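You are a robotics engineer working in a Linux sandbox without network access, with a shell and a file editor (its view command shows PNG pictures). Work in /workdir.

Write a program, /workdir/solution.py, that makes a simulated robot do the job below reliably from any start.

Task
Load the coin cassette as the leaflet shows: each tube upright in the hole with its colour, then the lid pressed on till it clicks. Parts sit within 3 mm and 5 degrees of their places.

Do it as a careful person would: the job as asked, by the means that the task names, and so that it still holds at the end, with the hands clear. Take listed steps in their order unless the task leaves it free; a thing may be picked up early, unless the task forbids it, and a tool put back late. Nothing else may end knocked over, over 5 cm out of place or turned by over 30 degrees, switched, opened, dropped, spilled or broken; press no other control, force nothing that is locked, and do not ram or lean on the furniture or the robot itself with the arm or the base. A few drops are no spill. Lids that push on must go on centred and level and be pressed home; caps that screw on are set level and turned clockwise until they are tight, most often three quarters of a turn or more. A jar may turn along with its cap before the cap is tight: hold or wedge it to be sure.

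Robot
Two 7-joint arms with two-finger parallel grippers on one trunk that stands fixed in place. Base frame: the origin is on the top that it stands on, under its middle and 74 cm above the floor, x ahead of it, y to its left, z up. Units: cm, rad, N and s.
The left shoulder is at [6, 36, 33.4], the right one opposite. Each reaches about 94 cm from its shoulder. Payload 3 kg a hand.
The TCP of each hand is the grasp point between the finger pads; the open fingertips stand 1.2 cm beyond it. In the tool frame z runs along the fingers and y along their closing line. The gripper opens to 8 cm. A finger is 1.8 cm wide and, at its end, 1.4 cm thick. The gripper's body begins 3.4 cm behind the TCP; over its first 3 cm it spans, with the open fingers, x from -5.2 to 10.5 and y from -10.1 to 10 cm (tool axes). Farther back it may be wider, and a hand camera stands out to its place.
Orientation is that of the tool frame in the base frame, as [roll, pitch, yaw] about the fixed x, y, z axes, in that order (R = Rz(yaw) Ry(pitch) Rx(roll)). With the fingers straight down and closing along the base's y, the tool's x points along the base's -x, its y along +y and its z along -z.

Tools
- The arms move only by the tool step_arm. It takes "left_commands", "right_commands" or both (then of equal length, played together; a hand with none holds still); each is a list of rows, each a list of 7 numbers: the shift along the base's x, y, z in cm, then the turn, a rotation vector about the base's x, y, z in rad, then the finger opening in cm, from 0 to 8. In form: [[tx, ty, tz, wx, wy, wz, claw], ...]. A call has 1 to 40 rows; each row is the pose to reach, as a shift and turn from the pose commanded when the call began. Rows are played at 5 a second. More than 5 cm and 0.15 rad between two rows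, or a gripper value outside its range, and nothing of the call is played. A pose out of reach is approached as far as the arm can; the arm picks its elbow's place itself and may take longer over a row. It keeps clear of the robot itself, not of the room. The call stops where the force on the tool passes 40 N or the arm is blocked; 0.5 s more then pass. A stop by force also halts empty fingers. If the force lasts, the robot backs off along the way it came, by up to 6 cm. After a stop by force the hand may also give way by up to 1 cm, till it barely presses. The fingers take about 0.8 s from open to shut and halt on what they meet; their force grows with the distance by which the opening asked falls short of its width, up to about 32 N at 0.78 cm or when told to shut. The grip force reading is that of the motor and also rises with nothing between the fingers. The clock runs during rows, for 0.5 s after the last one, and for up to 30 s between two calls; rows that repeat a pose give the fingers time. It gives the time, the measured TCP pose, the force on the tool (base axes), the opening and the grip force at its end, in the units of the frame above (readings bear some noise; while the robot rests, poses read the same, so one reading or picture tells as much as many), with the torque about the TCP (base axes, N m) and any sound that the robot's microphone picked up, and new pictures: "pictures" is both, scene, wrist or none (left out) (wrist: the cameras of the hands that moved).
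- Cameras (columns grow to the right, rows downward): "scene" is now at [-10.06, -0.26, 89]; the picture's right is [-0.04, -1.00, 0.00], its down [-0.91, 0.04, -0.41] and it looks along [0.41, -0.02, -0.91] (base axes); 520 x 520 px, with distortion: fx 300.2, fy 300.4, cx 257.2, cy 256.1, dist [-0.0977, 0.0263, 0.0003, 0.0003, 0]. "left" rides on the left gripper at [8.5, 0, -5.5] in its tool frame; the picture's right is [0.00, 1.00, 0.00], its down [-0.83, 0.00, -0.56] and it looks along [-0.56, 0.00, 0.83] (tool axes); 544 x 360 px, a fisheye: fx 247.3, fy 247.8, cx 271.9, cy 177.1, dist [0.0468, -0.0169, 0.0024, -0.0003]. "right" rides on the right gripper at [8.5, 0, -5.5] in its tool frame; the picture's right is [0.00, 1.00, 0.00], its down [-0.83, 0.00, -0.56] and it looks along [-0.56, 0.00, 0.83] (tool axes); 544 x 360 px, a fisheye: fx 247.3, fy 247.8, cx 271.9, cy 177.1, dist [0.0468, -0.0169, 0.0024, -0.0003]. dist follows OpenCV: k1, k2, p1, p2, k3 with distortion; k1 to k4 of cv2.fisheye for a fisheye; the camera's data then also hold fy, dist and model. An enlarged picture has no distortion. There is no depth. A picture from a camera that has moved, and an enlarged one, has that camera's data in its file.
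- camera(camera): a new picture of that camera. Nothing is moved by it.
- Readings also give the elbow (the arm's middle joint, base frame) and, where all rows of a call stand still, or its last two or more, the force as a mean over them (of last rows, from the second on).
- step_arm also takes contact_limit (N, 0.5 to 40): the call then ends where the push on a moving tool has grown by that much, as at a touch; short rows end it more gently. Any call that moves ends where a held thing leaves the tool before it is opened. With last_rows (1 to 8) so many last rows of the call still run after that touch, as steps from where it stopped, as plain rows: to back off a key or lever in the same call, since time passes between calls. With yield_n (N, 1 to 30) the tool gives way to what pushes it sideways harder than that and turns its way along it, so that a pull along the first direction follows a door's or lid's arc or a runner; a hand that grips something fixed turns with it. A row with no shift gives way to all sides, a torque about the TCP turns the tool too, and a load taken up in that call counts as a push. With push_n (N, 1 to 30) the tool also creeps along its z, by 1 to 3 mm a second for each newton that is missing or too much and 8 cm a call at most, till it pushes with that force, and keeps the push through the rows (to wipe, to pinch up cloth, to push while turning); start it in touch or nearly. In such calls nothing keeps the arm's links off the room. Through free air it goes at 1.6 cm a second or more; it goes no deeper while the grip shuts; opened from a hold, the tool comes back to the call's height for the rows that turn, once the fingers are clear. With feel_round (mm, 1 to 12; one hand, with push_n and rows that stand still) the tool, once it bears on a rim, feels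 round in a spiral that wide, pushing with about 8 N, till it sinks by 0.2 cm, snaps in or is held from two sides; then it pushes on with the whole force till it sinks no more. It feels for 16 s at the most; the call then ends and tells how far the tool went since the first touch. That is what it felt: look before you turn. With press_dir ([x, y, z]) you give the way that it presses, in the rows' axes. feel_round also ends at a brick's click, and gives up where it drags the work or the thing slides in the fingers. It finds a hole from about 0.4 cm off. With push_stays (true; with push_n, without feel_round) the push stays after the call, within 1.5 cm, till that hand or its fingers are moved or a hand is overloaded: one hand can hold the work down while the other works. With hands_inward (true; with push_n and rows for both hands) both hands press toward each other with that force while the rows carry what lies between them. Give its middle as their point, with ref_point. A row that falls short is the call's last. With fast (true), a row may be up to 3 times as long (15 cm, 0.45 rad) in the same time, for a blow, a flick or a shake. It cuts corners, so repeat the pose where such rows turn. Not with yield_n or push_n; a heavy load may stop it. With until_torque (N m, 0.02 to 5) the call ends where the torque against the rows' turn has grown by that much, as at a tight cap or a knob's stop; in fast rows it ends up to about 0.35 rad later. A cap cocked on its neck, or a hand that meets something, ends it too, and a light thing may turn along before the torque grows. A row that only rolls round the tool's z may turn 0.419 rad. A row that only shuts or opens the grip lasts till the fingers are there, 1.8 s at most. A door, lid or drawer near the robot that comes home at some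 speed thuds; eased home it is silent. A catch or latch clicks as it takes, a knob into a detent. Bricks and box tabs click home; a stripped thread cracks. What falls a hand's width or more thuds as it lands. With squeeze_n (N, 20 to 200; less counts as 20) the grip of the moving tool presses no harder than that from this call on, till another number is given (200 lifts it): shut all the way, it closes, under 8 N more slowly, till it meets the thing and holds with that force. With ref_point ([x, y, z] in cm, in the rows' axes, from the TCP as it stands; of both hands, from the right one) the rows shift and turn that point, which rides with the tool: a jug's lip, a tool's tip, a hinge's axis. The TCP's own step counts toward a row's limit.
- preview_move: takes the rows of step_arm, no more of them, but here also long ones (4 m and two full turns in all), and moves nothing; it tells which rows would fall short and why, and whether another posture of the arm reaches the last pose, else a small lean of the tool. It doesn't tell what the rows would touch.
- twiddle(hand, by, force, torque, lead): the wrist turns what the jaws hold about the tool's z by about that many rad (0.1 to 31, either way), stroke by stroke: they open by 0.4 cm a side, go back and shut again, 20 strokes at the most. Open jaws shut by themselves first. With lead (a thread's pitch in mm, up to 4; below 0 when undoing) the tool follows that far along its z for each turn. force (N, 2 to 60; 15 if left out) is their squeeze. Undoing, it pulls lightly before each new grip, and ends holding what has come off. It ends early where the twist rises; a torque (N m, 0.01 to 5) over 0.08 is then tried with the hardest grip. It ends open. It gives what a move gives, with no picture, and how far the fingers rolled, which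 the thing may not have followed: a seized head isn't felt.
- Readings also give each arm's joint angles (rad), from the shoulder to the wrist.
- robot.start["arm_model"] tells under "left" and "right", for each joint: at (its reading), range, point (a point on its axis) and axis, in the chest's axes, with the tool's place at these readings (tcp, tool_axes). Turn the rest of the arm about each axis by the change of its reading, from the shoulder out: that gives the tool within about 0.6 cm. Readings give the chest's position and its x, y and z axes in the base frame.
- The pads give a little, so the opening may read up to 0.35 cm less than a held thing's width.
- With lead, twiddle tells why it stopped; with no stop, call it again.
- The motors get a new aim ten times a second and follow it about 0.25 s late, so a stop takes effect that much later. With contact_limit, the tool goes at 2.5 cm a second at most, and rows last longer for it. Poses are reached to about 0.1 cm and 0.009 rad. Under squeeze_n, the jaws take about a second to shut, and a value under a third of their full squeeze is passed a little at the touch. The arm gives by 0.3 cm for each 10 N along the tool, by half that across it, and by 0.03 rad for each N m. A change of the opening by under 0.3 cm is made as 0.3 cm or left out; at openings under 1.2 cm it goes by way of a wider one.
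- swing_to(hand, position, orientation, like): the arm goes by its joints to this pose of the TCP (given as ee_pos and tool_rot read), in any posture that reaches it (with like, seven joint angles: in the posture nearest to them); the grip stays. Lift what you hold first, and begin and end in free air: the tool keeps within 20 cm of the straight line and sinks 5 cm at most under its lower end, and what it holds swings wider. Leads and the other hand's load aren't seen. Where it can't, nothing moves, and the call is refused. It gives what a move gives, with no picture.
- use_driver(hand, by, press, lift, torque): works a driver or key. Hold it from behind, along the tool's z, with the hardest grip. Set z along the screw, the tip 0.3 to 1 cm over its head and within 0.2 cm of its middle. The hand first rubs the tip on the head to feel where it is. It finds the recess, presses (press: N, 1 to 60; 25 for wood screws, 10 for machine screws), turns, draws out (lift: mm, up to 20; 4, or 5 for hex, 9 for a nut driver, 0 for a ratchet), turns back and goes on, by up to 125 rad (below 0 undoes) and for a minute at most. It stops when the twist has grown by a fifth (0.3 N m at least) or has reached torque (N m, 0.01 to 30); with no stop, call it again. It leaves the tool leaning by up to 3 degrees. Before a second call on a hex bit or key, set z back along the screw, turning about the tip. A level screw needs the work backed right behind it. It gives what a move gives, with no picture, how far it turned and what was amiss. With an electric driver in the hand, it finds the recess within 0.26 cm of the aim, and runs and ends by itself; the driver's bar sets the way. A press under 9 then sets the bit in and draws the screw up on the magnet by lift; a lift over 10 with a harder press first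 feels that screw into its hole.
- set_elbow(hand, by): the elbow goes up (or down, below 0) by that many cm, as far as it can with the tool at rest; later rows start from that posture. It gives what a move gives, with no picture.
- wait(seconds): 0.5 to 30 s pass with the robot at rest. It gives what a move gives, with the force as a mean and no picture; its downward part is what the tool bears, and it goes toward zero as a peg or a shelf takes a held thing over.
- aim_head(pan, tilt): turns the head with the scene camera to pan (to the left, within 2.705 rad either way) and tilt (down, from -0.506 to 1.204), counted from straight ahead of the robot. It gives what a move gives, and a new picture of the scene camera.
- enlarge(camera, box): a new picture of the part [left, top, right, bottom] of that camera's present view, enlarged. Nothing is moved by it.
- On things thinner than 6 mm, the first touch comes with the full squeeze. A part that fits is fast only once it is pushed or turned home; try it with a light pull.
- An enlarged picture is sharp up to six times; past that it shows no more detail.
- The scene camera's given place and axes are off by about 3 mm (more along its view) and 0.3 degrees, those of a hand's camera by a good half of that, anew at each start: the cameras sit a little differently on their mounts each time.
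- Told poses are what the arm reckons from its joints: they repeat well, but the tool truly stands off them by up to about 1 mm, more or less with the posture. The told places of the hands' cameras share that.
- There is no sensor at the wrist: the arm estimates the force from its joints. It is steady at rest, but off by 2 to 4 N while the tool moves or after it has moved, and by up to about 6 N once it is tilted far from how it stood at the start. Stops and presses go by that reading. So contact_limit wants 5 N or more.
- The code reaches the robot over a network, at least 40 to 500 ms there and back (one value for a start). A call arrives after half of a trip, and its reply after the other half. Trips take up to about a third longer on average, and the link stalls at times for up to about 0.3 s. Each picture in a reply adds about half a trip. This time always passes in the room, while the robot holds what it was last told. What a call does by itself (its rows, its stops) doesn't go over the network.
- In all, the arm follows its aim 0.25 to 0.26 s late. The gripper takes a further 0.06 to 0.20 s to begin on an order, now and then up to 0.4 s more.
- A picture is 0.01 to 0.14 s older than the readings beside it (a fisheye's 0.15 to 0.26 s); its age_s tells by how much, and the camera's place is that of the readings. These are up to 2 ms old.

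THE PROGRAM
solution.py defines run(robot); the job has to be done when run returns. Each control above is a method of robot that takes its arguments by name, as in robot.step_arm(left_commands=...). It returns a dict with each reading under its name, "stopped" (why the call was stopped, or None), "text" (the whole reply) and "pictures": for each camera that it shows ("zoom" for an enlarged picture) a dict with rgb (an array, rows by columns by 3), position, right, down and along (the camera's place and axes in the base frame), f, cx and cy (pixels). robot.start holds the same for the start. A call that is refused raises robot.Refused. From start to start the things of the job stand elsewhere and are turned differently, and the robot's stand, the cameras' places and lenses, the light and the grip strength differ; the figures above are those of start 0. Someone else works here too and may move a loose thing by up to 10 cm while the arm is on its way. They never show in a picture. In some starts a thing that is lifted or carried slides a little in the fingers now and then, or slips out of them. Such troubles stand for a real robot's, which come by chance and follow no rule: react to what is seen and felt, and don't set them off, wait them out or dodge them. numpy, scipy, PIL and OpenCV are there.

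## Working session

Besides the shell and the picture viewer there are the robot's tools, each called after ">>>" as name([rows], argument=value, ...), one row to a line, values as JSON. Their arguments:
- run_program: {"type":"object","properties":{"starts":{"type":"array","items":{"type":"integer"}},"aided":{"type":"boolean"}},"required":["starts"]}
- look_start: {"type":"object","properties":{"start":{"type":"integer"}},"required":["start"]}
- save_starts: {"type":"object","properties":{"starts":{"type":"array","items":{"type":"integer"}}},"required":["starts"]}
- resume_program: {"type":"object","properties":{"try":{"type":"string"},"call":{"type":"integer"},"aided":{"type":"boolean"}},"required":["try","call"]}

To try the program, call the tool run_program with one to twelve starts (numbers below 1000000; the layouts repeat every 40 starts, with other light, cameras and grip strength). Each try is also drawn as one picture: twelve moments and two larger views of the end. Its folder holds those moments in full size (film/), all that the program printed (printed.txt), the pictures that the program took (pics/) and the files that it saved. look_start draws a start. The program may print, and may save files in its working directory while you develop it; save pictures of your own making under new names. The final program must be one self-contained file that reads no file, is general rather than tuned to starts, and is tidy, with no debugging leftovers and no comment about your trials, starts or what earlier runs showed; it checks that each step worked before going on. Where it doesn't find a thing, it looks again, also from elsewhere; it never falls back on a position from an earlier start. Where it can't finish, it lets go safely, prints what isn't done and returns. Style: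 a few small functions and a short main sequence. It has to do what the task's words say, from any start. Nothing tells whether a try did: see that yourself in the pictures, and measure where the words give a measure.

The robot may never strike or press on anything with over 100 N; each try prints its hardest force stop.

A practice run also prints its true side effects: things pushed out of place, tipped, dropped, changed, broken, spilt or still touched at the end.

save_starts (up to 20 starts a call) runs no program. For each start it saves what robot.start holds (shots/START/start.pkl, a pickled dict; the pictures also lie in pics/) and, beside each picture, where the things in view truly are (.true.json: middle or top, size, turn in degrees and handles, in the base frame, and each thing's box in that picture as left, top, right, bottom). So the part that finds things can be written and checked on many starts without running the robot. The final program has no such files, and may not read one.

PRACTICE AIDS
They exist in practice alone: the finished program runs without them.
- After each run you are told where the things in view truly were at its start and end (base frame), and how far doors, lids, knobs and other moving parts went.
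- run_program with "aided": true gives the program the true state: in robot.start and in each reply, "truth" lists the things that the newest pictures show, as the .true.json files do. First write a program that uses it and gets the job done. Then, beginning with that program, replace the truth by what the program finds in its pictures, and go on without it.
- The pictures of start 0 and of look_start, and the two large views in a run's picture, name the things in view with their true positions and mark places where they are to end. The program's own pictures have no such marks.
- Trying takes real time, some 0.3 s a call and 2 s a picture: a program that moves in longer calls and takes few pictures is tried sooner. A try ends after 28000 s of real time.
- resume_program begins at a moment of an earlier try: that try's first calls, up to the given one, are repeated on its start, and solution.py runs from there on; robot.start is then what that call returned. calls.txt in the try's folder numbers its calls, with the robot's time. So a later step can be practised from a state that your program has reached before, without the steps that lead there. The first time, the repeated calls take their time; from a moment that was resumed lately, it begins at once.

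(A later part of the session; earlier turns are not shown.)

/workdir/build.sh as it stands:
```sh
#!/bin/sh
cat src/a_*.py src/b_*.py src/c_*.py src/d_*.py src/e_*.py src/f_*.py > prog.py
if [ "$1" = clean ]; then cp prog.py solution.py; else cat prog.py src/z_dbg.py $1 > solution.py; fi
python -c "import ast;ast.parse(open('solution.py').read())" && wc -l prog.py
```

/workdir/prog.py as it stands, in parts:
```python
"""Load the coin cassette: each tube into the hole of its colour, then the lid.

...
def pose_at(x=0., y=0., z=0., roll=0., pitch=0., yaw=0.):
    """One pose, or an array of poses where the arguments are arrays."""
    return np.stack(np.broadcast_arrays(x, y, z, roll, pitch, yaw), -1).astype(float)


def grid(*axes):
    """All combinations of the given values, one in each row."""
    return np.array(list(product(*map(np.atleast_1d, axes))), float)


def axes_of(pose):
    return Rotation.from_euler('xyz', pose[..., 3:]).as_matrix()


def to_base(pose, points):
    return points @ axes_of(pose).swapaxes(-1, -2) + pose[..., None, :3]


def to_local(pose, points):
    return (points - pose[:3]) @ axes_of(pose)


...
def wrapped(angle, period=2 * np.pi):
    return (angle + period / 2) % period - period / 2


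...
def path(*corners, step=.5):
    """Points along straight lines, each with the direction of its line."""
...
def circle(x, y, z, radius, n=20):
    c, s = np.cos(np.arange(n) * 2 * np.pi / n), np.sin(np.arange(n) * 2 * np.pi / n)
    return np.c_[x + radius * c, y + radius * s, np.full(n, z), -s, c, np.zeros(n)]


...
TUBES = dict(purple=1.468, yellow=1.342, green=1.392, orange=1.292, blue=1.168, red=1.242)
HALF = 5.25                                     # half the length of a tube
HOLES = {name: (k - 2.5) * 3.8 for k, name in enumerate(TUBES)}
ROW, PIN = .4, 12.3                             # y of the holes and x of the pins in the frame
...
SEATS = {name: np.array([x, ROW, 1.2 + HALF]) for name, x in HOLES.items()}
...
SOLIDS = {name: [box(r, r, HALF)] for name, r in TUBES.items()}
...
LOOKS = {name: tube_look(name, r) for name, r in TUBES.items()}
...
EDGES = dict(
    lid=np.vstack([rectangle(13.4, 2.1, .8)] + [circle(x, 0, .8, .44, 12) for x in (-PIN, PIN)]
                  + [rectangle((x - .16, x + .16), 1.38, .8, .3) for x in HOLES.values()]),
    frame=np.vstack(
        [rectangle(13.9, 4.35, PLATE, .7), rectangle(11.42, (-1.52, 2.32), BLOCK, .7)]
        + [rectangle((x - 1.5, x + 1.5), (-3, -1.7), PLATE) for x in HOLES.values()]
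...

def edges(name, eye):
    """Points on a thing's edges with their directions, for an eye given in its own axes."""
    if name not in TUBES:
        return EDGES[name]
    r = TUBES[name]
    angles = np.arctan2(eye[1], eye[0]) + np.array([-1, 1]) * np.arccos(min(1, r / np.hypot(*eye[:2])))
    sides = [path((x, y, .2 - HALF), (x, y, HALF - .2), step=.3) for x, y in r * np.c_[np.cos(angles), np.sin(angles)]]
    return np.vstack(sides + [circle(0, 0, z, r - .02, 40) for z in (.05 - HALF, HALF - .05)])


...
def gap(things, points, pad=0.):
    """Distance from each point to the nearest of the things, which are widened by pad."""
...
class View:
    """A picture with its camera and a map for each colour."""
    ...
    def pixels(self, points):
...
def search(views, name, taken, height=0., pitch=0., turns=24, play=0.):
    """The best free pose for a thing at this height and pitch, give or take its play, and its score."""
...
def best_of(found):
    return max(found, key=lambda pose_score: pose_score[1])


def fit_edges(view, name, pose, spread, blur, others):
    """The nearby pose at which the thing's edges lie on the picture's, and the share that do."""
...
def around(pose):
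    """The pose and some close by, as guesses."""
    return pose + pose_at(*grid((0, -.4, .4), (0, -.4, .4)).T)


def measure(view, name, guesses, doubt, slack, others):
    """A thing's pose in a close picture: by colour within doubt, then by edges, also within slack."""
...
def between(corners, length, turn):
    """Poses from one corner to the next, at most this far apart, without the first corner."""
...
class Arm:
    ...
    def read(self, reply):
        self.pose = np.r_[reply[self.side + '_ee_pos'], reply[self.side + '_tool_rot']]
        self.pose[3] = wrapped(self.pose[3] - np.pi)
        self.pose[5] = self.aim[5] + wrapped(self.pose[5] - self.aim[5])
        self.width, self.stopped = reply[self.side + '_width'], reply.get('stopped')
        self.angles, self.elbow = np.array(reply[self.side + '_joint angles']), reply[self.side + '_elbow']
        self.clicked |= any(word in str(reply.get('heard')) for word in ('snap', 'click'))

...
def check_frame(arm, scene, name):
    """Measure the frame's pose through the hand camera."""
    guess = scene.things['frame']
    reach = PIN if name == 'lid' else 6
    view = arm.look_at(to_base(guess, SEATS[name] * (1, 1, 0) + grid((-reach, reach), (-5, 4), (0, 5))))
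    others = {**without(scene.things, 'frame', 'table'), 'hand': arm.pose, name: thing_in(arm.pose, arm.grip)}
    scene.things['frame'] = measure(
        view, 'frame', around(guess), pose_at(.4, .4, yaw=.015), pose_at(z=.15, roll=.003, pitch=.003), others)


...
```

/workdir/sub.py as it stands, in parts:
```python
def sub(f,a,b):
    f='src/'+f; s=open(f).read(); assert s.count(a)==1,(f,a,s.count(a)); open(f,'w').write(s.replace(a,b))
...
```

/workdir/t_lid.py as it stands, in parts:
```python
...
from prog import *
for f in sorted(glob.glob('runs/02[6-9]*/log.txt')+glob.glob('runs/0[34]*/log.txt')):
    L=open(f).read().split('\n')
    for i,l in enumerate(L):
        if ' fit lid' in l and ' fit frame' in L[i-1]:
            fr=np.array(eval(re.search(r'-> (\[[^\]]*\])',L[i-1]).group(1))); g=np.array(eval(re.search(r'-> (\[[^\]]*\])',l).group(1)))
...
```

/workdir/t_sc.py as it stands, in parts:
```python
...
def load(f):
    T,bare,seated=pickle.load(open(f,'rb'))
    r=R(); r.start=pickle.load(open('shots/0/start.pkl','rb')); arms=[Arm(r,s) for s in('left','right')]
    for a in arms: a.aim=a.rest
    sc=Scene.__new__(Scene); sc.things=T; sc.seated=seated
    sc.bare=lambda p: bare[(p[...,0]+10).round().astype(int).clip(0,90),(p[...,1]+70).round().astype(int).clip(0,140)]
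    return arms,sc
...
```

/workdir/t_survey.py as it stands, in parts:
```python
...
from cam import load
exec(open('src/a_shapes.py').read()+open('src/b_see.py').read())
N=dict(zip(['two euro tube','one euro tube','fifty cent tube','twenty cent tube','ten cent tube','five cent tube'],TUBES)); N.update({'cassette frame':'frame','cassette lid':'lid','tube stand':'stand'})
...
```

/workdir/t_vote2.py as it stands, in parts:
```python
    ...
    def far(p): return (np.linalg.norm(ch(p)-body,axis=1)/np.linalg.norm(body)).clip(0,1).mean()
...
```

View /workdir/runs/048_start31/film.png

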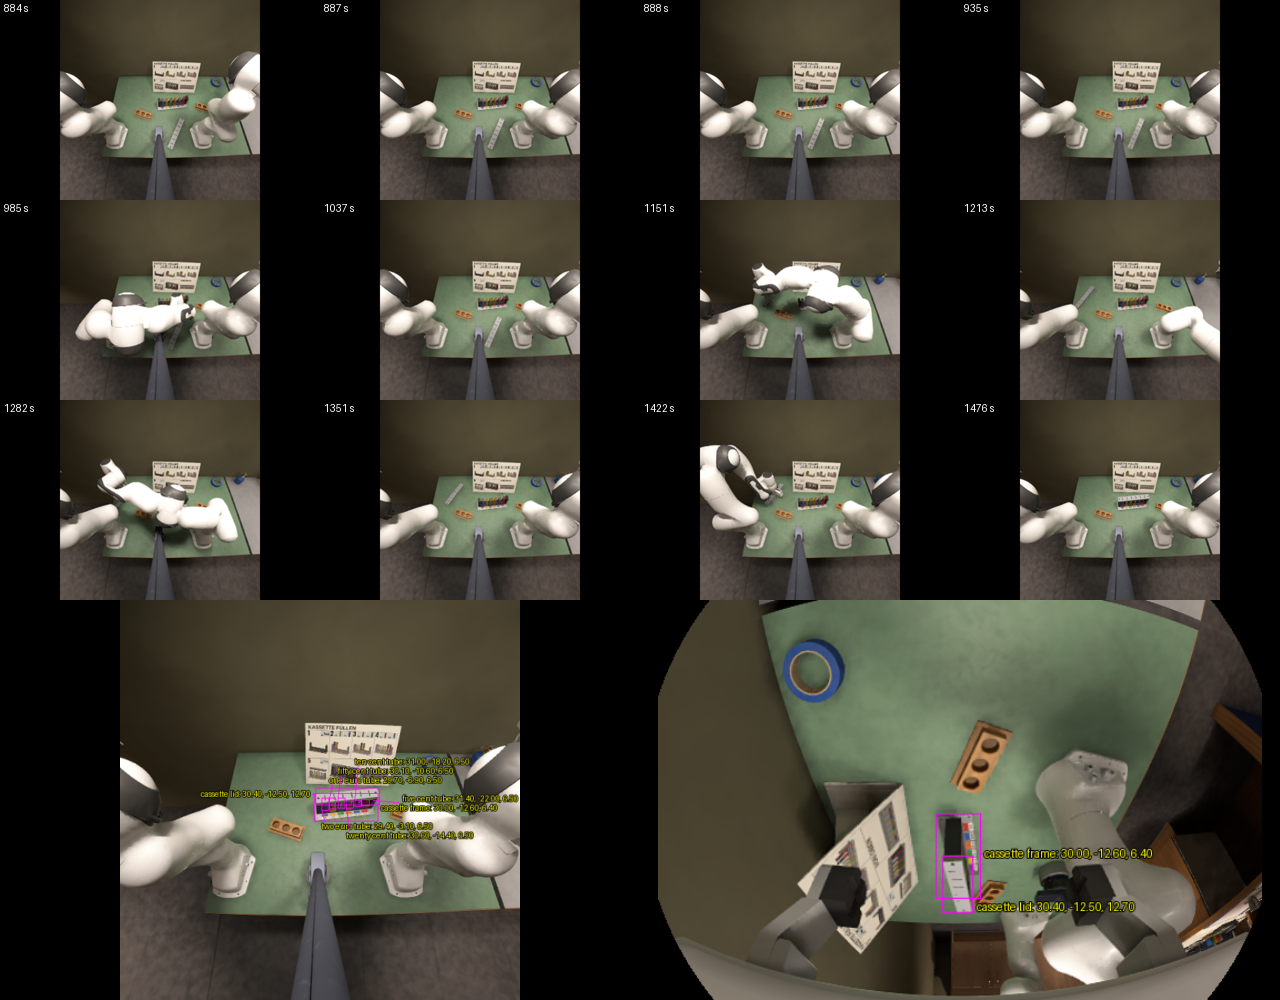

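```bash
cd /workdir && cat src/b_see.py; cat pk.py; python pk.py 2 runs/048_start31/fit_157_frame.pkl runs/048_start31/fit_255_frame.pkl
```

```text
# ---------------------------------------------------------------- seeing

TABLE = grid(np.arange(-4, 76, 1.25), np.arange(-65, 66, 1.25))


class View:
    """A picture with its camera and a map for each colour."""

    def __init__(self, picture):
        self.picture = picture
        self.eye = np.array(picture['position'], float)
        self.axes = np.array([picture[k] for k in ('right', 'down', 'along')], float)
        rgb = cv2.GaussianBlur(picture['rgb'].astype(np.float32), (0, 0), .7) + 1
        hue, saturation, value = cv2.split(cv2.cvtColor(rgb, cv2.COLOR_RGB2HSV))
        mat = (abs(hue - 108) < 35) & (abs(saturation - .24) < .12) & (value > 30)
        rgb *= (.8, 1, .77) / np.median(rgb[mat], 0) if mat.mean() > .02 else 1 / np.median(rgb)
        self.tint = np.log(rgb) - np.log(rgb).mean(2, keepdims=True)
        hsv = cv2.cvtColor(rgb, cv2.COLOR_RGB2HSV)
        hsv[..., 0] = (hsv[..., 0] + 30) % 360 - 30
        self.maps = {name: cv2.GaussianBlur(
            np.float32(cv2.inRange(hsv, np.float32(c[::2]), np.float32(c[1::2])) > 0), (0, 0), 1)
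            for name, c in COLOURS.items()}

    def within(self, pose):
        """The same view, in the axes of this pose."""
        view = copy(self)
        view.eye, view.axes = to_local(pose, self.eye), self.axes @ axes_of(pose)
        return view

    def ignoring(self, parts):
        """The same view without these colours, each within the outline of its points."""
        view = copy(self)
        view.maps = dict(self.maps)
        for name, points in parts.items():
            view.maps[name] = cv2.fillConvexPoly(self.maps[name].copy(), cv2.convexHull(np.int32(self.pixels(points))), 0)
        return view

    def pixels(self, points):
        p = self.picture
        x, y, z = np.moveaxis(np.float32((points - self.eye) @ self.axes.T), -1, 0)
        k1, k2 = np.float32(p['dist'][:2]) if p.get('model') in ('fisheye', 'radial') else (0, 0)
        off = np.hypot(x, y) + 1e-6
        r = np.arctan2(off, z) if p.get('model') == 'fisheye' else off / np.maximum(z, 1)
        scale = r * (1 + r * r * (k1 + k2 * r * r)) / off
        return np.stack([p['f'] * scale * x + p['cx'], p.get('fy', p['f']) * scale * y + p['cy']], -1)

    def sample(self, image, points):
        """The image's values at an array of rows of points."""
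        return cv2.remap(image, np.float32(self.pixels(points)), None, cv2.INTER_LINEAR)

    def colour(self, name, points):
        return self.sample(self.maps[name], points)


def bare(views, points):
    """Whether some view shows the bare mat under each of these rows of points."""
    return np.max([view.colour('mat', points[..., :2] @ np.eye(2, 3)) for view in views], 0) > .6


def likeness(views, name, poses):
    """How much the pictures look like the thing at each pose: up to about 1 for each view."""
    score, axes = np.zeros(len(poses)), axes_of(poses)
    for view in views:
        if name in TUBES:
            side = unit(np.cross(view.eye - poses[:, :3], axes[..., 2]))
            axes = np.stack([side, np.cross(axes[..., 2], side), axes[..., 2]], -1)
        for colour, weight, points in LOOKS[name]:
            found = view.colour(colour, points.reshape(-1, 3) @ axes.swapaxes(1, 2) + poses[:, None, :3])
            score += weight * found.reshape(len(poses), len(points), -1).max(2).mean(1)
    return score


def climb(score, guess, spread, rounds=10):
    """Cross-entropy search for the best pose near the guess. Gives it and its score."""
    rng, pose, steps = np.random.default_rng(0), guess, np.diag(spread)
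    for _ in range(rounds):
        trials = pose + rng.normal(size=(250, len(steps))) @ steps
        strain = (((trials - guess) / (spread + 1e-9)) ** 2).sum(1)
        best = trials[np.argsort(score(trials) - .005 * strain)[-25:]]
        pose, steps = best.mean(0), (best - pose) / 5
    return pose, score(pose[None])[0]


def free_likeness(views, name, taken, poses):
    """The likeness, much lowered where the pose is inside one of the things already found."""
    core = grid((-7, 0, 7), (-2.5, 2.5), 0) if name == 'stand' else grid(0, 0, (-4.2, 0, 4.2) if name in TUBES else 0)
    return likeness(views, name, poses) - 5 * (gap(taken, to_base(poses, core)).min(1) < .7)


def search(views, name, taken, height=0., pitch=0., turns=24, play=0.):
    """The best free pose for a thing at this height and pitch, give or take its play, and its score."""
    score = partial(free_likeness, views, name, taken)
    colour, _, points = LOOKS[name][0]
    cells = np.c_[TABLE, np.full(len(TABLE), height + points[..., 2].mean())]
    hits = sum(view.colour(colour, cells[None])[0] for view in views)
    if name == 'frame':                         # the tubes may hide its own colour
        hits = 1. - bare(views, TABLE[None])[0]
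    seeds = TABLE[hits >= min(.3, np.sort(hits)[-4])][:5000] if turns > 1 else TABLE
    poses = pose_at(*seeds.T[..., None], height, 0, pitch, np.arange(turns) * 2 * np.pi / turns).reshape(-1, 6)
    first = np.concatenate([score(part) for part in np.array_split(poses, len(poses) // 4000 + 1)])
    poses, spread = poses[np.argsort(-first)[:2000]], pose_at(.7, .7, yaw=.08 * (turns > 1)) + play
    by_area = np.sort(np.unique(poses[:, [0, 1, 5]] // (10, 10, np.pi), axis=0, return_index=True)[1])
    return best_of(climb(score, poses[k], spread, 8) for k in {0, 1, 2, *by_area[:6]})


def best_of(found):
    return max(found, key=lambda pose_score: pose_score[1])


def fit_edges(view, name, pose, spread, blur, others):
    """The nearby pose at which the thing's edges lie on the picture's, and the share that do."""
    lines = edges(name, to_local(pose, view.eye))
    points = to_base(pose, lines[:, :3])
    pixels = view.pixels(points)
    sight = points[:, None] + (view.eye - points)[:, None] * np.linspace(.015, .9, 80)[:, None]
    image = cv2.GaussianBlur(np.sqrt(np.float32(view.picture['rgb'])), (0, 0), blur)
    shown = (gap({**others, name: pose}, sight).min(1) > -.08) & (abs(pixels / image.shape[1::-1] - .5) < .48).all(1)
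    if shown.sum() < 30:
        return pose, 0
    along = unit(view.pixels(to_base(pose, lines[:, :3] + .05 * lines[:, 3:])) - pixels)[shown]
    slopes = [cv2.Sobel(image, -1, *order) for order in ((1, 0), (0, 1))]
    steepest = cv2.dilate(np.sqrt((slopes[0] ** 2 + slopes[1] ** 2).sum(2)), np.ones((int(6 * blur),) * 2))
    slopes = [slope / (cv2.GaussianBlur(steepest, (0, 0), blur)[..., None] + .6 / blur) for slope in slopes]

    def score(poses):
        right, down = (view.sample(slope, to_base(poses, lines[shown, :3])) for slope in slopes)
        return np.linalg.norm(right * along[:, 1:] - down * along[:, :1], axis=2).mean(1)

    return climb(score, pose, spread, 16)


def around(pose):
    """The pose and some close by, as guesses."""
    return pose + pose_at(*grid((0, -.4, .4), (0, -.4, .4)).T)


def measure(view, name, guesses, doubt, slack, others):
    """A thing's pose in a close picture: by colour within doubt, then by edges, also within slack."""
    rough, score = climb(partial(likeness, [view], name), guesses[0], doubt)
    fits = []
    for pose in (rough, *guesses):
        for spread, blur in ((doubt / 2, 4), (doubt / 4 + slack, 2), (doubt / 8 + slack / 2, 1.3)):
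            pose, quality = fit_edges(view, name, pose, spread, blur, others)
        fits.append((pose, quality))
    pose, quality = best_of(fits)
    if quality < (.6 if name in TUBES and score < .3 else .45 if name == 'frame' else .38):
        raise Retry(f'{name}: not where it was expected')
    return pose


def enlarged(robot, camera, lens, points):
    """A view, enlarged to hold these points of the lens's view."""
    size = np.array(lens.picture['rgb'].shape[1::-1])
    pixels = lens.pixels(points).clip(0, size)
    half = np.clip(np.ptp(pixels, axis=0).max() / 2 + 12, 45, size.min() / 2)
    middle = np.clip((pixels.min(0) + pixels.max(0)) / 2, half, size - half)
    return View(robot.enlarge(camera=camera, box=np.r_[middle - half, middle + half].tolist())['pictures']['zoom'])
import sys, pickle, cv2, numpy as np
ims=[]
for f in sys.argv[2:]:
    d=pickle.load(open(f,'rb')); im=d[0]['rgb'].copy()
    s=640/max(im.shape[:2]); im=cv2.resize(im,None,fx=s,fy=s,interpolation=cv2.INTER_AREA)
    c=np.zeros((max(im.shape[0],440),640,3),np.uint8); c[:im.shape[0],:im.shape[1]]=im
    cv2.putText(c,f.split('/',1)[1],(5,15),0,.5,(255,255,0),1); ims.append(c)
h=max(i.shape[0] for i in ims); ims=[np.pad(i,((0,h-i.shape[0]),(0,0),(0,0))) for i in ims]
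n=int(sys.argv[1])
while len(ims)%n: ims.append(ims[0]*0)
cv2.imwrite('v/a.png',np.vstack([np.hstack(ims[i:i+n]) for i in range(0,len(ims),n)])[...,::-1])
```

View /workdir/v/a.png

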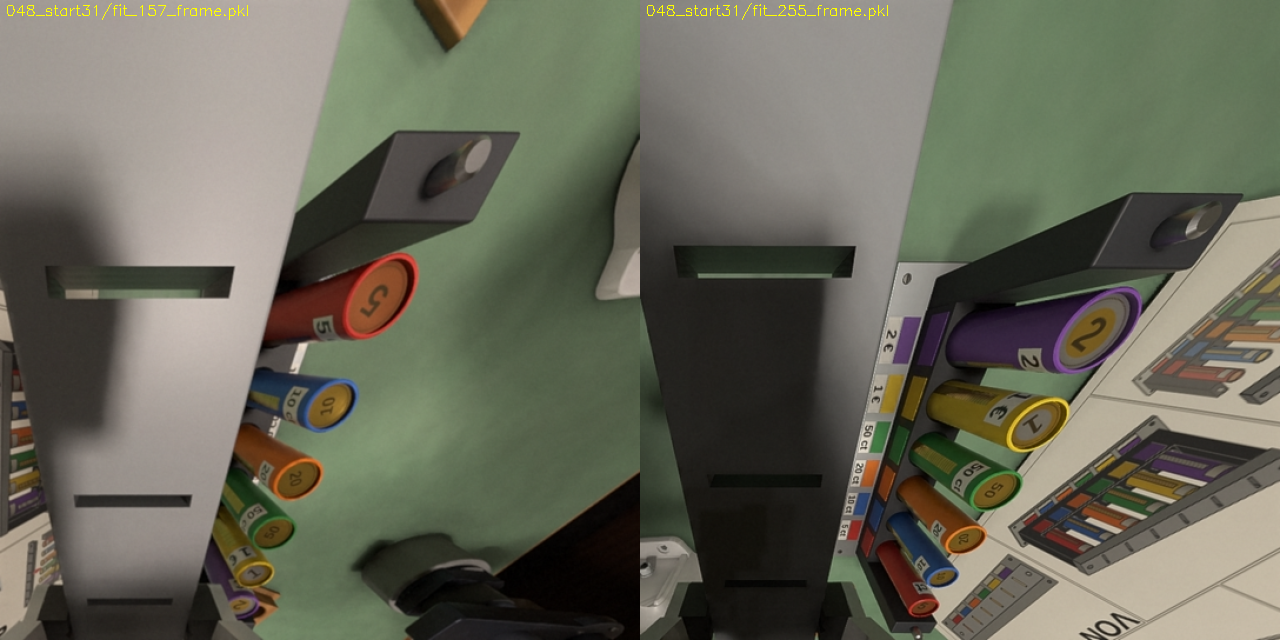

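```bash
cd /workdir && cat > t_ff.py <<'EOF'
# all lid-stage frame fits: where the hand stood relative to the frame, quality
import glob,pickle,re,numpy as np,os
exec(open('prog.py').read())
rows=[]
for f in sorted(glob.glob('runs/0[234]*/fit_*_frame.pkl')):
    d=pickle.load(open(f,'rb')); guess,others,res=d[4],d[7],d[8]
    if 'hand' not in others or 'lid' not in others or others['lid'][2]<10: continue
    loc=to_local(res,others['hand'][None,:3])[0]; n=int(f.split('fit_')[1][:3] if f.split('fit_')[1][3]=='_' else f.split('fit_')[1][:4])
    l=[l for l in open(os.path.dirname(f)+'/log.txt') if l.startswith(f'[{n} ') and 'fit frame' in l]
    q=max(eval(re.search(r'q (\[.*?\])',l[0]).group(1))) if l else -1
    rows.append((round(loc[1]),round(loc[2]),round(abs(wrapped(others['hand'][5]-res[5]))),q,f[5:].replace('_start','/').replace('fit_','').replace('_frame.pkl','')))
from collections import defaultdict
D=defaultdict(list)
for r in sorted(rows): D[r[:3]].append(r[3:])
for k,v in D.items(): print(k,len(v),[x[0] for x in v][:14],[x[1] for x in v][:3])
EOF
timeout 500 python t_ff.py
```

```text
(-14, 19, 0) 3 [0.57, 0.59, 0.6] ['042/173/575', '039/121/359', '040/134/589']
(-14, 19, 3) 1 [0.66] ['026/7/1073']
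(-13, 19, 0) 14 [0.56, 0.57, 0.6, 0.6, 0.6, 0.63, 0.63, 0.64, 0.64, 0.64, 0.65, 0.66, 0.66, 0.66] ['027/52/405', '043/146/300', '027/41/327']
(-13, 19, 3) 45 [0.54, 0.56, 0.58, 0.58, 0.59, 0.59, 0.6, 0.61, 0.61, 0.61, 0.62, 0.62, 0.62, 0.62] ['041/147/466', '031/103/372', '036/53/372']
(-12, 19, 3) 1 [0.61] ['026/24/471']
(-11, 20, 3) 1 [0.42] ['022/10/528']
(-10, 19, 0) 3 [0.59, 0.59, 0.63] ['031/109/380', '037/45/074', '036/45/1050']
(-10, 19, 3) 2 [0.59, 0.64] ['038/109/333', '043/189/630']
(-10, 20, 0) 9 [0.5, 0.51, 0.61, 0.62, 0.65, 0.66, 0.67, 0.7, 0.72] ['022/14/423', '024/14/024', '022/14/442']
(-10, 20, 3) 38 [0.38, 0.39, 0.39, 0.41, 0.52, 0.55, 0.6, 0.61, 0.61, 0.62, 0.63, 0.63, 0.64, 0.64] ['022/10/574', '022/10/434', '022/10/619']
(-9, 19, 0) 3 [0.55, 0.56, 0.57] ['026/5/485', '038/85/604', '043/165/736']
(-9, 20, 3) 2 [0.39, 0.57] ['022/10/387', '022/0/741']
(10, 20, 0) 1 [0.62] ['022/17/514']
(11, 18, 0) 2 [0.38, 0.38] ['048/31/157', '048/31/210']
(11, 19, 0) 2 [0.54, 0.6] ['041/136/337', '032/99/350']
(14, 19, 0) 7 [0.62, 0.63, 0.63, 0.64, 0.65, 0.68, 0.69] ['043/170/340', '031/97/416', '038/97/313']
(14, 19, 3) 7 [0.62, 0.63, 0.63, 0.66, 0.66, 0.67, 0.68] ['025/10/212', '025/10/160', '025/10/264']
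(15, 19, 0) 1 [0.65] ['039/138/305']
```

```bash
cd /workdir && cat > t_ov.py <<'EOF'
import sys,pickle
exec(open('prog.py').read())
np.set_printoptions(precision=2,suppress=True)
pic,eye,ax,name,guess,doubt,slack,others,res=pickle.load(open('runs/048_start31/fit_157_frame.pkl','rb'))
view=View(pic); true=pose_at(30.0,-12.6,0,0,0,4.824); ims=[]
print(fit_edges(view,name,true,doubt/8+slack/2,1.3,others)); print(fit_edges(view,name,true,doubt/4+slack,2,others)); print(fit_edges(view,name,true,doubt/2,4,others))
for pose in (true,guess):
    lines=edges(name,None); points=to_base(pose,lines[:,:3]); px=view.pixels(points)
    sight = points[:, None] + (view.eye - points)[:, None] * np.linspace(.015, .9, 80)[:, None]
    shown=(gap({**others, name: pose}, sight).min(1) > -.08)
    im=pic['rgb'].copy()
    for p in px[shown]: cv2.circle(im,(int(p[0]),int(p[1])),2,(255,0,255),-1)
    ims.append(cv2.resize(im,(640,640)))
print(im.shape)
cv2.imwrite('v/a.png',np.hstack(ims)[...,::-1])
EOF
python t_ov.py
```

```text
(array([ 30.01, -12.66,   0.  ,  -0.  ,   0.  ,   4.82]), np.float32(0.17279111))
(array([ 29.83, -12.69,   0.11,   0.  ,  -0.  ,   4.82]), np.float32(0.18396097))
(array([ 29.62, -13.19,   0.  ,   0.  ,   0.  ,   4.83]), np.float32(0.37215602))
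(544, 544, 3)
```

View /workdir/v/a.png

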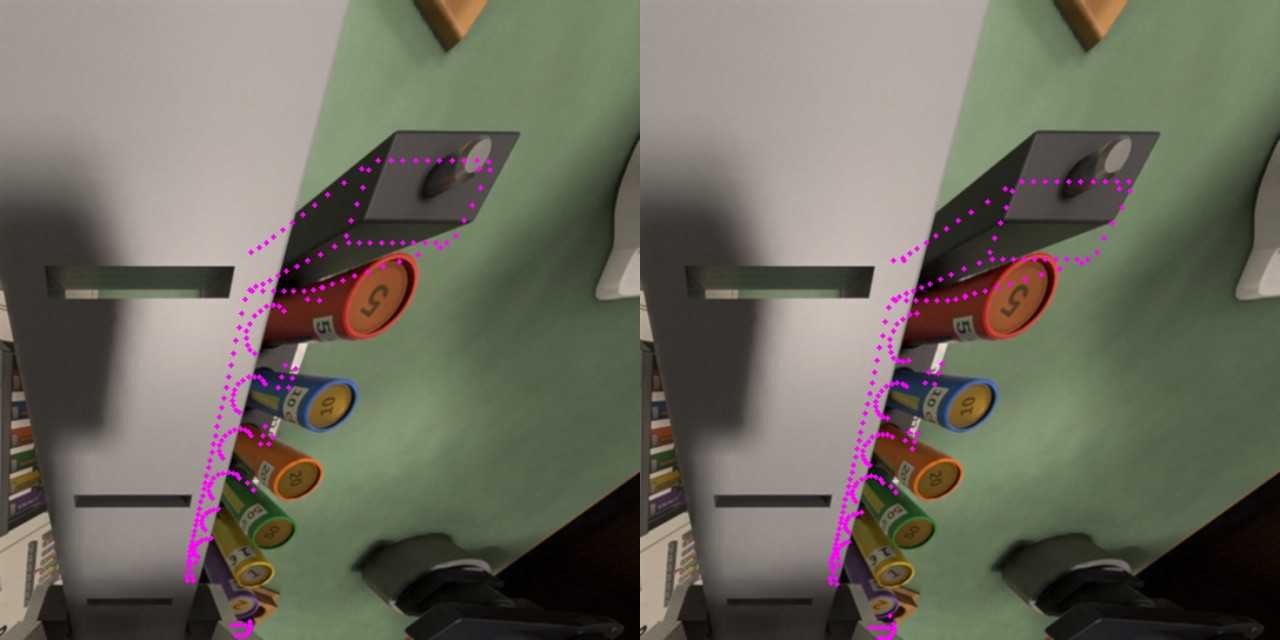

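```bash
cd /workdir && cat mcA0.txt mcA1.txt | wc -l; grep -h '\*\*' mcA?.txt | sed 's/ [pygobrl][LR]z[0-9]*t\?\(([^)]*)\)\?//g' | cut -c1-150; cp -r src src_v7 && cat > e.py <<'EOF'
from sub import *
sub('a_shapes.py','''

def edges(name, eye):''','''
# The cassette is the frame with all its tubes, whose tops show even where the held lid hides the rest.
TOPS = {name: circle(x, ROW, SEATS[name][2] + HALF, TUBES[name]) for name, x in HOLES.items()}
SOLIDS['cassette'], EDGES['cassette'] = SOLIDS['frame'], np.vstack([EDGES['frame'], *TOPS.values()])
LOOKS['cassette'] = LOOKS['frame'] + [(name, .2, .85 * TOPS[name][:, :3] + .15 * TOPS[name][:, :3].mean(0)) for name in TUBES]


def edges(name, eye):''')
EOF
python e.py; ./build.sh; cat > t_cas.py <<'EOF'
import glob,pickle,re,sys,numpy as np,os
exec(open('prog.py').read())
np.set_printoptions(precision=2,suppress=True,linewidth=200)
_f=fit_edges; Q=[]
def fit_edges(*a): r=_f(*a); Q.append(r); return r
fs=[]
for f in sorted(glob.glob('runs/0[234]*/fit_*_frame.pkl'))[::-1]:
    d=pickle.load(open(f,'rb')); others,res=d[7],d[8]
    if 'hand' in others and 'lid' in others and others['lid'][2]>10: fs.append((f,to_local(res,others['hand'][None,:3])[0][1]))
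near=[x for x in fs if abs(x[1])<12]; far=[x for x in fs if abs(x[1])>=12]
sel=[x for x in near if '/022' not in x[0] and '/02' not in x[0]]+[x for x in near if '022_start10' in x[0]][:4]+[x for x in near if '/02' in x[0]][::8]+far[::7]
for f,y in sel[int(sys.argv[1])::2]:
    pic,eye,ax,name,guess,doubt,slack,others,res=pickle.load(open(f,'rb')); view=View(pic); del Q[:]
    try: measure(view,'cassette',around(guess),doubt,slack,others)
    except Retry: pass
    p,q=best_of(Q[2::3]); pins=grid((-PIN,PIN),ROW,12.8)
    print(f[5:].replace('_start','/').replace('fit_','').replace('_frame.pkl',''),'y %.0f'%y,'q %.2f'%q,'n',sum(x[1]>q-.02 for x in Q[2::3]),'pins',(to_local(res,to_base(p,pins))-pins)[:,:2].ravel(),'z %.2f %.2f'%(res[2],p[2]),flush=True)
EOF
export OMP_NUM_THREADS=1; (timeout 560 python t_cas.py 0 > /tmp/c0.txt &  timeout 560 python t_cas.py 1 > /tmp/c1.txt; wait); cat /tmp/c0.txt /tmp/c1.txt
```

```text
112
40: **lid FAIL [  1.3 -21.2   3.4]  52s
60: **green FAIL [  0.5 -46.5   0. ]  136s
74: pRDRAG([ 15 -45]>[ 21 -34]) **purple FAIL [ 21.6 -34.6   4.2]  49s
1243 prog.py
048/31/210 y 11 q 0.45 n 9 pins [1.15 1.06 1.15 1.05] z 0.48 0.02
043/189/630 y -10 q 0.63 n 10 pins [-0.01  0.02 -0.01 -0.09] z -0.31 -0.37
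041/136/337 y 11 q 0.57 n 10 pins [ 0.05  0.06  0.05 -0.06] z -0.11 -0.31
038/109/333 y -10 q 0.62 n 3 pins [-0.07  0.1  -0.07 -0.04] z -0.35 -0.54
036/45/1050 y -10 q 0.64 n 10 pins [ 0.01  0.01  0.01 -0.  ] z 0.03 -0.01
031/109/380 y -10 q 0.62 n 4 pins [0.04 0.03 0.04 0.06] z -0.43 -0.56
022/10/574 y -10 q 0.48 n 7 pins [ 0.04 -0.13  0.04 -0.41] z -0.05 0.08
022/10/483 y -10 q 0.51 n 9 pins [ 0.03 -0.11  0.03 -0.35] z -0.05 0.08
022/17/514 y 10 q 0.66 n 10 pins [ 0.02  0.14  0.02 -0.01] z 0.08 0.06
022/14/598 y -10 q 0.65 n 10 pins [ 0.02 -0.04  0.02 -0.16] z -0.25 -0.21
022/14/1147 y -10 q 0.66 n 10 pins [-0.01  0.   -0.01  0.08] z -0.08 -0.15
048/31/255 y -13 q 0.65 n 10 pins [ 0.    0.    0.   -0.03] z -0.10 -0.11
041/142/361 y -13 q 0.61 n 10 pins [-0.01 -0.04 -0.01 -0.05] z -0.18 -0.22
039/123/389 y -13 q 0.67 n 10 pins [-0.01 -0.05 -0.01 -0.01] z -0.16 -0.17
032/50/375 y -13 q 0.61 n 1 pins [-0.02  0.05 -0.02 -0.12] z -0.27 -0.33
028/60/419 y -13 q 0.65 n 10 pins [ 0.01 -0.05  0.01 -0.05] z -0.10 -0.12
026/6/414 y -13 q 0.62 n 7 pins [-0.02  0.07 -0.02 -0.02] z -0.30 -0.34
048/31/157 y 11 q 0.44 n 8 pins [0.96 1.15 0.96 1.08] z 0.52 0.03
043/165/736 y -9 q 0.60 n 10 pins [ 0.01 -0.06  0.01  0.01] z -0.01 -0.02
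038/85/604 y -9 q 0.59 n 10 pins [-0.02 -0.1  -0.02 -0.03] z -0.32 -0.30
037/45/074 y -10 q 0.62 n 10 pins [-0.02 -0.01 -0.02 -0.05] z -0.03 -0.02
032/99/350 y 11 q 0.64 n 10 pins [-0.01  0.03 -0.01  0.01] z -0.01 -0.00
022/10/619 y -10 q 0.51 n 8 pins [ 0.04 -0.12  0.04 -0.41] z -0.08 0.05
022/10/528 y -11 q 0.49 n 7 pins [ 0.03 -1.21  0.03 -1.23] z -0.02 0.09
026/5/485 y -9 q 0.58 n 7 pins [0.06 0.03 0.06 0.12] z -0.21 -0.42
022/14/829 y -10 q 0.68 n 10 pins [ 0.   -0.02  0.   -0.05] z -0.19 -0.19
022/14/423 y -10 q 0.56 n 10 pins [-0.04 -0.3  -0.04 -0.1 ] z -0.08 0.02
022/10/483 y -10 q 0.51 n 9 pins [ 0.03 -0.11  0.03 -0.35] z -0.05 0.08
042/173/478 y -13 q 0.63 n 10 pins [ 0.04 -0.07  0.04 -0.04] z 0.04 0.03
040/128/475 y -13 q 0.65 n 8 pins [ 0.01 -0.05  0.01  0.01] z -0.26 -0.28
036/87/451 y -13 q 0.63 n 5 pins [-0.01  0.03 -0.01 -0.03] z -0.42 -0.49
029/69/938 y -13 q 0.62 n 10 pins [-0.02 -0.03 -0.02 -0.06] z -0.13 -0.23
027/49/373 y -13 q 0.66 n 7 pins [ 0.02 -0.03  0.02  0.02] z -0.44 -0.48
025/10/160 y 14 q 0.63 n 9 pins [-0.    0.01 -0.    0.02] z 0.05 0.05
```

```bash
cd /workdir && sed -e "s/exec(open('prog.py').read())/exec(open('prog.py').read().replace('gap({**others, name: pose}, sight)','np.minimum(gap(others, sight, .25), gap({name: pose}, sight))'))/" t_cas.py > t_cas2.py; export OMP_NUM_THREADS=1; (timeout 560 python t_cas2.py 0 > /tmp/d0.txt &  timeout 560 python t_cas2.py 1 > /tmp/d1.txt; wait); cat /tmp/d0.txt /tmp/d1.txt
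```

```text
048/31/210 y 11 q 0.56 n 8 pins [1.15 1.11 1.15 1.04] z 0.48 0.02
043/189/630 y -10 q 0.68 n 10 pins [-0.02  0.06 -0.02 -0.  ] z -0.31 -0.38
041/136/337 y 11 q 0.63 n 10 pins [ 0.04  0.06  0.04 -0.02] z -0.11 -0.33
038/109/333 y -10 q 0.68 n 8 pins [-0.05  0.04 -0.05 -0.05] z -0.35 -0.49
036/45/1050 y -10 q 0.65 n 10 pins [ 0.01 -0.05  0.01  0.01] z 0.03 -0.00
031/109/380 y -10 q 0.63 n 5 pins [0.03 0.01 0.03 0.04] z -0.43 -0.50
022/10/574 y -10 q 0.64 n 8 pins [ 0.04 -0.12  0.04 -0.47] z -0.05 0.08
022/10/483 y -10 q 0.65 n 9 pins [ 0.04 -0.11  0.04 -0.44] z -0.05 0.10
022/17/514 y 10 q 0.69 n 10 pins [ 0.04  0.28  0.04 -0.06] z 0.08 0.05
022/14/598 y -10 q 0.68 n 10 pins [ 0.02 -0.04  0.02 -0.23] z -0.25 -0.20
022/14/1147 y -10 q 0.66 n 10 pins [-0.01  0.02 -0.01  0.04] z -0.08 -0.15
048/31/255 y -13 q 0.64 n 10 pins [ 0.   -0.    0.   -0.05] z -0.10 -0.11
041/142/361 y -13 q 0.65 n 10 pins [-0.02 -0.07 -0.02 -0.07] z -0.18 -0.22
039/123/389 y -13 q 0.66 n 10 pins [-0.01 -0.06 -0.01 -0.02] z -0.16 -0.17
032/50/375 y -13 q 0.58 n 1 pins [-0.02  0.04 -0.02 -0.13] z -0.27 -0.33
028/60/419 y -13 q 0.65 n 10 pins [ 0.02 -0.04  0.02 -0.06] z -0.10 -0.12
026/6/414 y -13 q 0.60 n 7 pins [-0.    0.01 -0.   -0.01] z -0.30 -0.32
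048/31/157 y 11 q 0.53 n 6 pins [0.96 1.22 0.96 1.08] z 0.52 0.04
043/165/736 y -9 q 0.62 n 10 pins [-0.01 -0.07 -0.01  0.  ] z -0.01 -0.02
038/85/604 y -9 q 0.62 n 10 pins [-0.01 -0.13 -0.01 -0.05] z -0.32 -0.27
037/45/074 y -10 q 0.62 n 10 pins [-0.03  0.   -0.03 -0.05] z -0.03 -0.02
032/99/350 y 11 q 0.70 n 10 pins [-0.01  0.05 -0.01  0.03] z -0.01 0.02
022/10/619 y -10 q 0.65 n 9 pins [ 0.04 -0.11  0.04 -0.43] z -0.08 0.05
022/10/528 y -11 q 0.64 n 9 pins [ 0.03 -1.2   0.03 -1.31] z -0.02 0.10
026/5/485 y -9 q 0.58 n 7 pins [0.05 0.01 0.05 0.11] z -0.21 -0.40
022/14/829 y -10 q 0.70 n 10 pins [ 0.01 -0.02  0.01 -0.13] z -0.19 -0.18
022/14/423 y -10 q 0.69 n 10 pins [-0.04 -0.34 -0.04 -0.09] z -0.08 0.03
022/10/483 y -10 q 0.65 n 9 pins [ 0.04 -0.11  0.04 -0.44] z -0.05 0.10
042/173/478 y -13 q 0.62 n 10 pins [ 0.06 -0.06  0.06 -0.  ] z 0.04 0.02
040/128/475 y -13 q 0.64 n 8 pins [ 0.01 -0.05  0.01  0.01] z -0.26 -0.28
036/87/451 y -13 q 0.64 n 4 pins [-0.01  0.03 -0.01 -0.03] z -0.42 -0.48
029/69/938 y -13 q 0.62 n 6 pins [-0.02 -0.02 -0.02 -0.07] z -0.13 -0.24
027/49/373 y -13 q 0.66 n 10 pins [ 0.02 -0.04  0.02  0.03] z -0.44 -0.48
025/10/160 y 14 q 0.65 n 10 pins [-0.01  0.01 -0.01  0.01] z 0.05 0.05
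```

```bash
cd /workdir && cat > e.py <<'EOF'
from sub import *
between('a_shapes.py','# The cassette is the frame','''

def edges(''','''
# The cassette is the frame with all its tubes, whose tops show even where the held lid hides the rest.
SOLIDS['cassette'] = SOLIDS['frame']
EDGES['cassette'] = np.vstack([EDGES['frame']] + [circle(*SEATS[name] + (0, 0, HALF), r) for name, r in TUBES.items()])
LOOKS['cassette'] = LOOKS['frame'] + [
    (name, .2, circle(*SEATS[name] + (0, 0, HALF), .85 * r)[:, :3]) for name, r in TUBES.items()]
''')
sub('b_see.py',"""    shown = (gap({**others, name: pose}, sight).min(1) > -.08) & (abs(pixels / image.shape[1::-1] - .5) < .48).all(1)
""","""    shown = np.minimum(gap(others, sight, .25), gap({name: pose}, sight)).min(1) > -.08
    shown &= (abs(pixels / image.shape[1::-1] - .5) < .48).all(1)
""")
sub('b_see.py',".45 if name == 'frame' else .38",".38 if name in SEATS else .45")
sub('f_steps.py',"""    reach = PIN if name == 'lid' else 6
""","""    shape, reach = ('cassette', PIN) if name == 'lid' else ('frame', 6)
""")
sub('f_steps.py',"view, 'frame', around(guess)","view, shape, around(guess)")
EOF
python e.py; ./build.sh; grep -n -B4 -A9 'The cassette is' prog.py | cut -c1-130; cat > t_reg.py <<'EOF'
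import glob,pickle,re,sys,numpy as np,os,random
exec(open('prog.py').read())
np.set_printoptions(precision=2,suppress=True,linewidth=200)
_f=fit_edges; Q=[]
def fit_edges(*a): r=_f(*a); Q.append(r); return r
fs=sorted(glob.glob('runs/0[34]*/fit_*.pkl')); random.Random(1).shuffle(fs)
for f in fs[int(sys.argv[1])::2]:
    pic,eye,ax,name,guess,doubt,slack,others,res=pickle.load(open(f,'rb')); view=View(pic); view.eye,view.axes=eye,ax; del Q[:]
    grip=list(others)==['hand']
    G=guess+pose_at(*np.outer(axes_of(guess)[:,2],-np.array([0,.3,.6,.9,1.2] if name=='lid' else [0,1,2]))) if grip else around(guess)
    try: measure(view,name,G,doubt,slack,others); r=''
    except Retry: r='RETRY'
    p,q=best_of(Q[2::3]); n=int(f.split('fit_')[1].split('_')[0])
    l=[l for l in open(os.path.dirname(f)+'/log.txt') if l.startswith(f'[{n} ') and ' fit ' in l]
    q0=max(eval(re.search(r'q (\[.*?\])',l[0]).group(1))) if l else -1
    print(f[5:],'grip' if grip else 'frame' if name=='frame' else 'look','%.2f %.2f %.2f %.2f'%(q0,q,np.linalg.norm((p-res)[:2]),abs(p-res)[2]),r,flush=True)
EOF
export OMP_NUM_THREADS=1; (timeout 550 python t_reg.py 0 > /tmp/d0.txt &  timeout 550 python t_reg.py 1 > /tmp/d1.txt; wait); cat /tmp/d0.txt /tmp/d1.txt | awk '{n[$2]++; a[$2]+=$3; b[$2]+=$4; d[$2]+=$5; if ($5>.08||$6>.15||$7!=""||$4<$3-.06) print} END {for (k in n) print k,n[k],a[k]/n[k],b[k]/n[k],d[k]/n[k]}'
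```

```text
1246 prog.py
181-        + [rectangle(sorted((11.42 * side, 13.15 * side)), (-1.5, 2.3), POST, .4) for side in (-1, 1)]
182-        + [path((x, y, BLOCK), (x, y, POST), step=.8) for x, y in grid((-13.15, -11.42, 11.42, 13.15), (-1.5, 2.3))]))
183-
184-
185:# The cassette is the frame with all its tubes, whose tops show even where the held lid hides the rest.
186-SOLIDS['cassette'] = SOLIDS['frame']
187-EDGES['cassette'] = np.vstack([EDGES['frame']] + [circle(*SEATS[name] + (0, 0, HALF), r) for name, r in TUBES.items()])
188-LOOKS['cassette'] = LOOKS['frame'] + [
189-    (name, .2, circle(*SEATS[name] + (0, 0, HALF), .85 * r)[:, :3]) for name, r in TUBES.items()]
190-
191-
192-def edges(name, eye):
193-    """Points on a thing's edges with their directions, for an eye given in its own axes."""
194-    if name not in TUBES:
031_start103/fit_126_yellow.pkl grip 0.74 0.78 0.10 0.03 
032_start47/fit_087_purple.pkl grip 0.67 0.75 0.13 0.06 
043_start165/fit_619_frame.pkl frame 0.57 0.55 0.14 0.17 
041_start142/fit_161_green.pkl grip 0.74 0.79 0.16 0.05 
frame 101 0.670396 0.679703 0.00970297
grip 121 0.745124 0.759835 0.0085124
look 175 0.7496 0.750343 0.0004
```

```bash
cd /workdir && cat > t_ov.py <<'EOF'
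import sys,pickle
exec(open('prog.py').read())
np.set_printoptions(precision=3,suppress=True)
ims=[]
for f in ('031_start103/fit_126_yellow','032_start47/fit_087_purple','041_start142/fit_161_green'):
    pic,eye,ax,name,guess,doubt,slack,others,res=pickle.load(open(f'runs/{f}.pkl','rb'))
    view=View(pic); view.eye,view.axes=eye,ax
    new=measure(view,name,guess+pose_at(*np.outer(axes_of(guess)[:,2],-np.array([0,1,2]))),doubt,slack,others); print(guess,res,new)
    im=cv2.resize(pic['rgb'],None,fx=1.2,fy=1.2)
    for pose,c in ((res,(255,0,0)),(new,(0,255,255))):
        lines=edges(name,to_local(pose,view.eye)); points=to_base(pose,lines[:,:3]); px=view.pixels(points)*1.2
        sight = points[:, None] + (view.eye - points)[:, None] * np.linspace(.015, .9, 80)[:, None]
        shown=(gap({**others, name: pose}, sight).min(1) > -.08)
        for p in px[shown]: cv2.circle(im,(int(p[0]),int(p[1])),1,c,-1)
    ims.append(im[:,120:-120])
cv2.imwrite('v/a.png',np.hstack(ims)[...,::-1])
EOF
python t_ov.py
```

```text
[ 0.    0.   -3.05  0.    0.    0.  ] [-0.103  0.031 -2.709  0.002 -0.013  0.   ] [ 0.     0.034 -2.678  0.001  0.01   0.   ]
[ 0.    0.   -3.05  0.    0.    0.  ] [-0.175  0.029 -3.379 -0.003 -0.016  0.   ] [-0.044  0.027 -3.321 -0.003  0.006  0.   ]
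[ 0.    0.   -3.05  0.    0.    0.  ] [-0.181  0.041 -2.911 -0.    -0.027  0.   ] [-0.023  0.048 -2.858 -0.002  0.005  0.   ]
```

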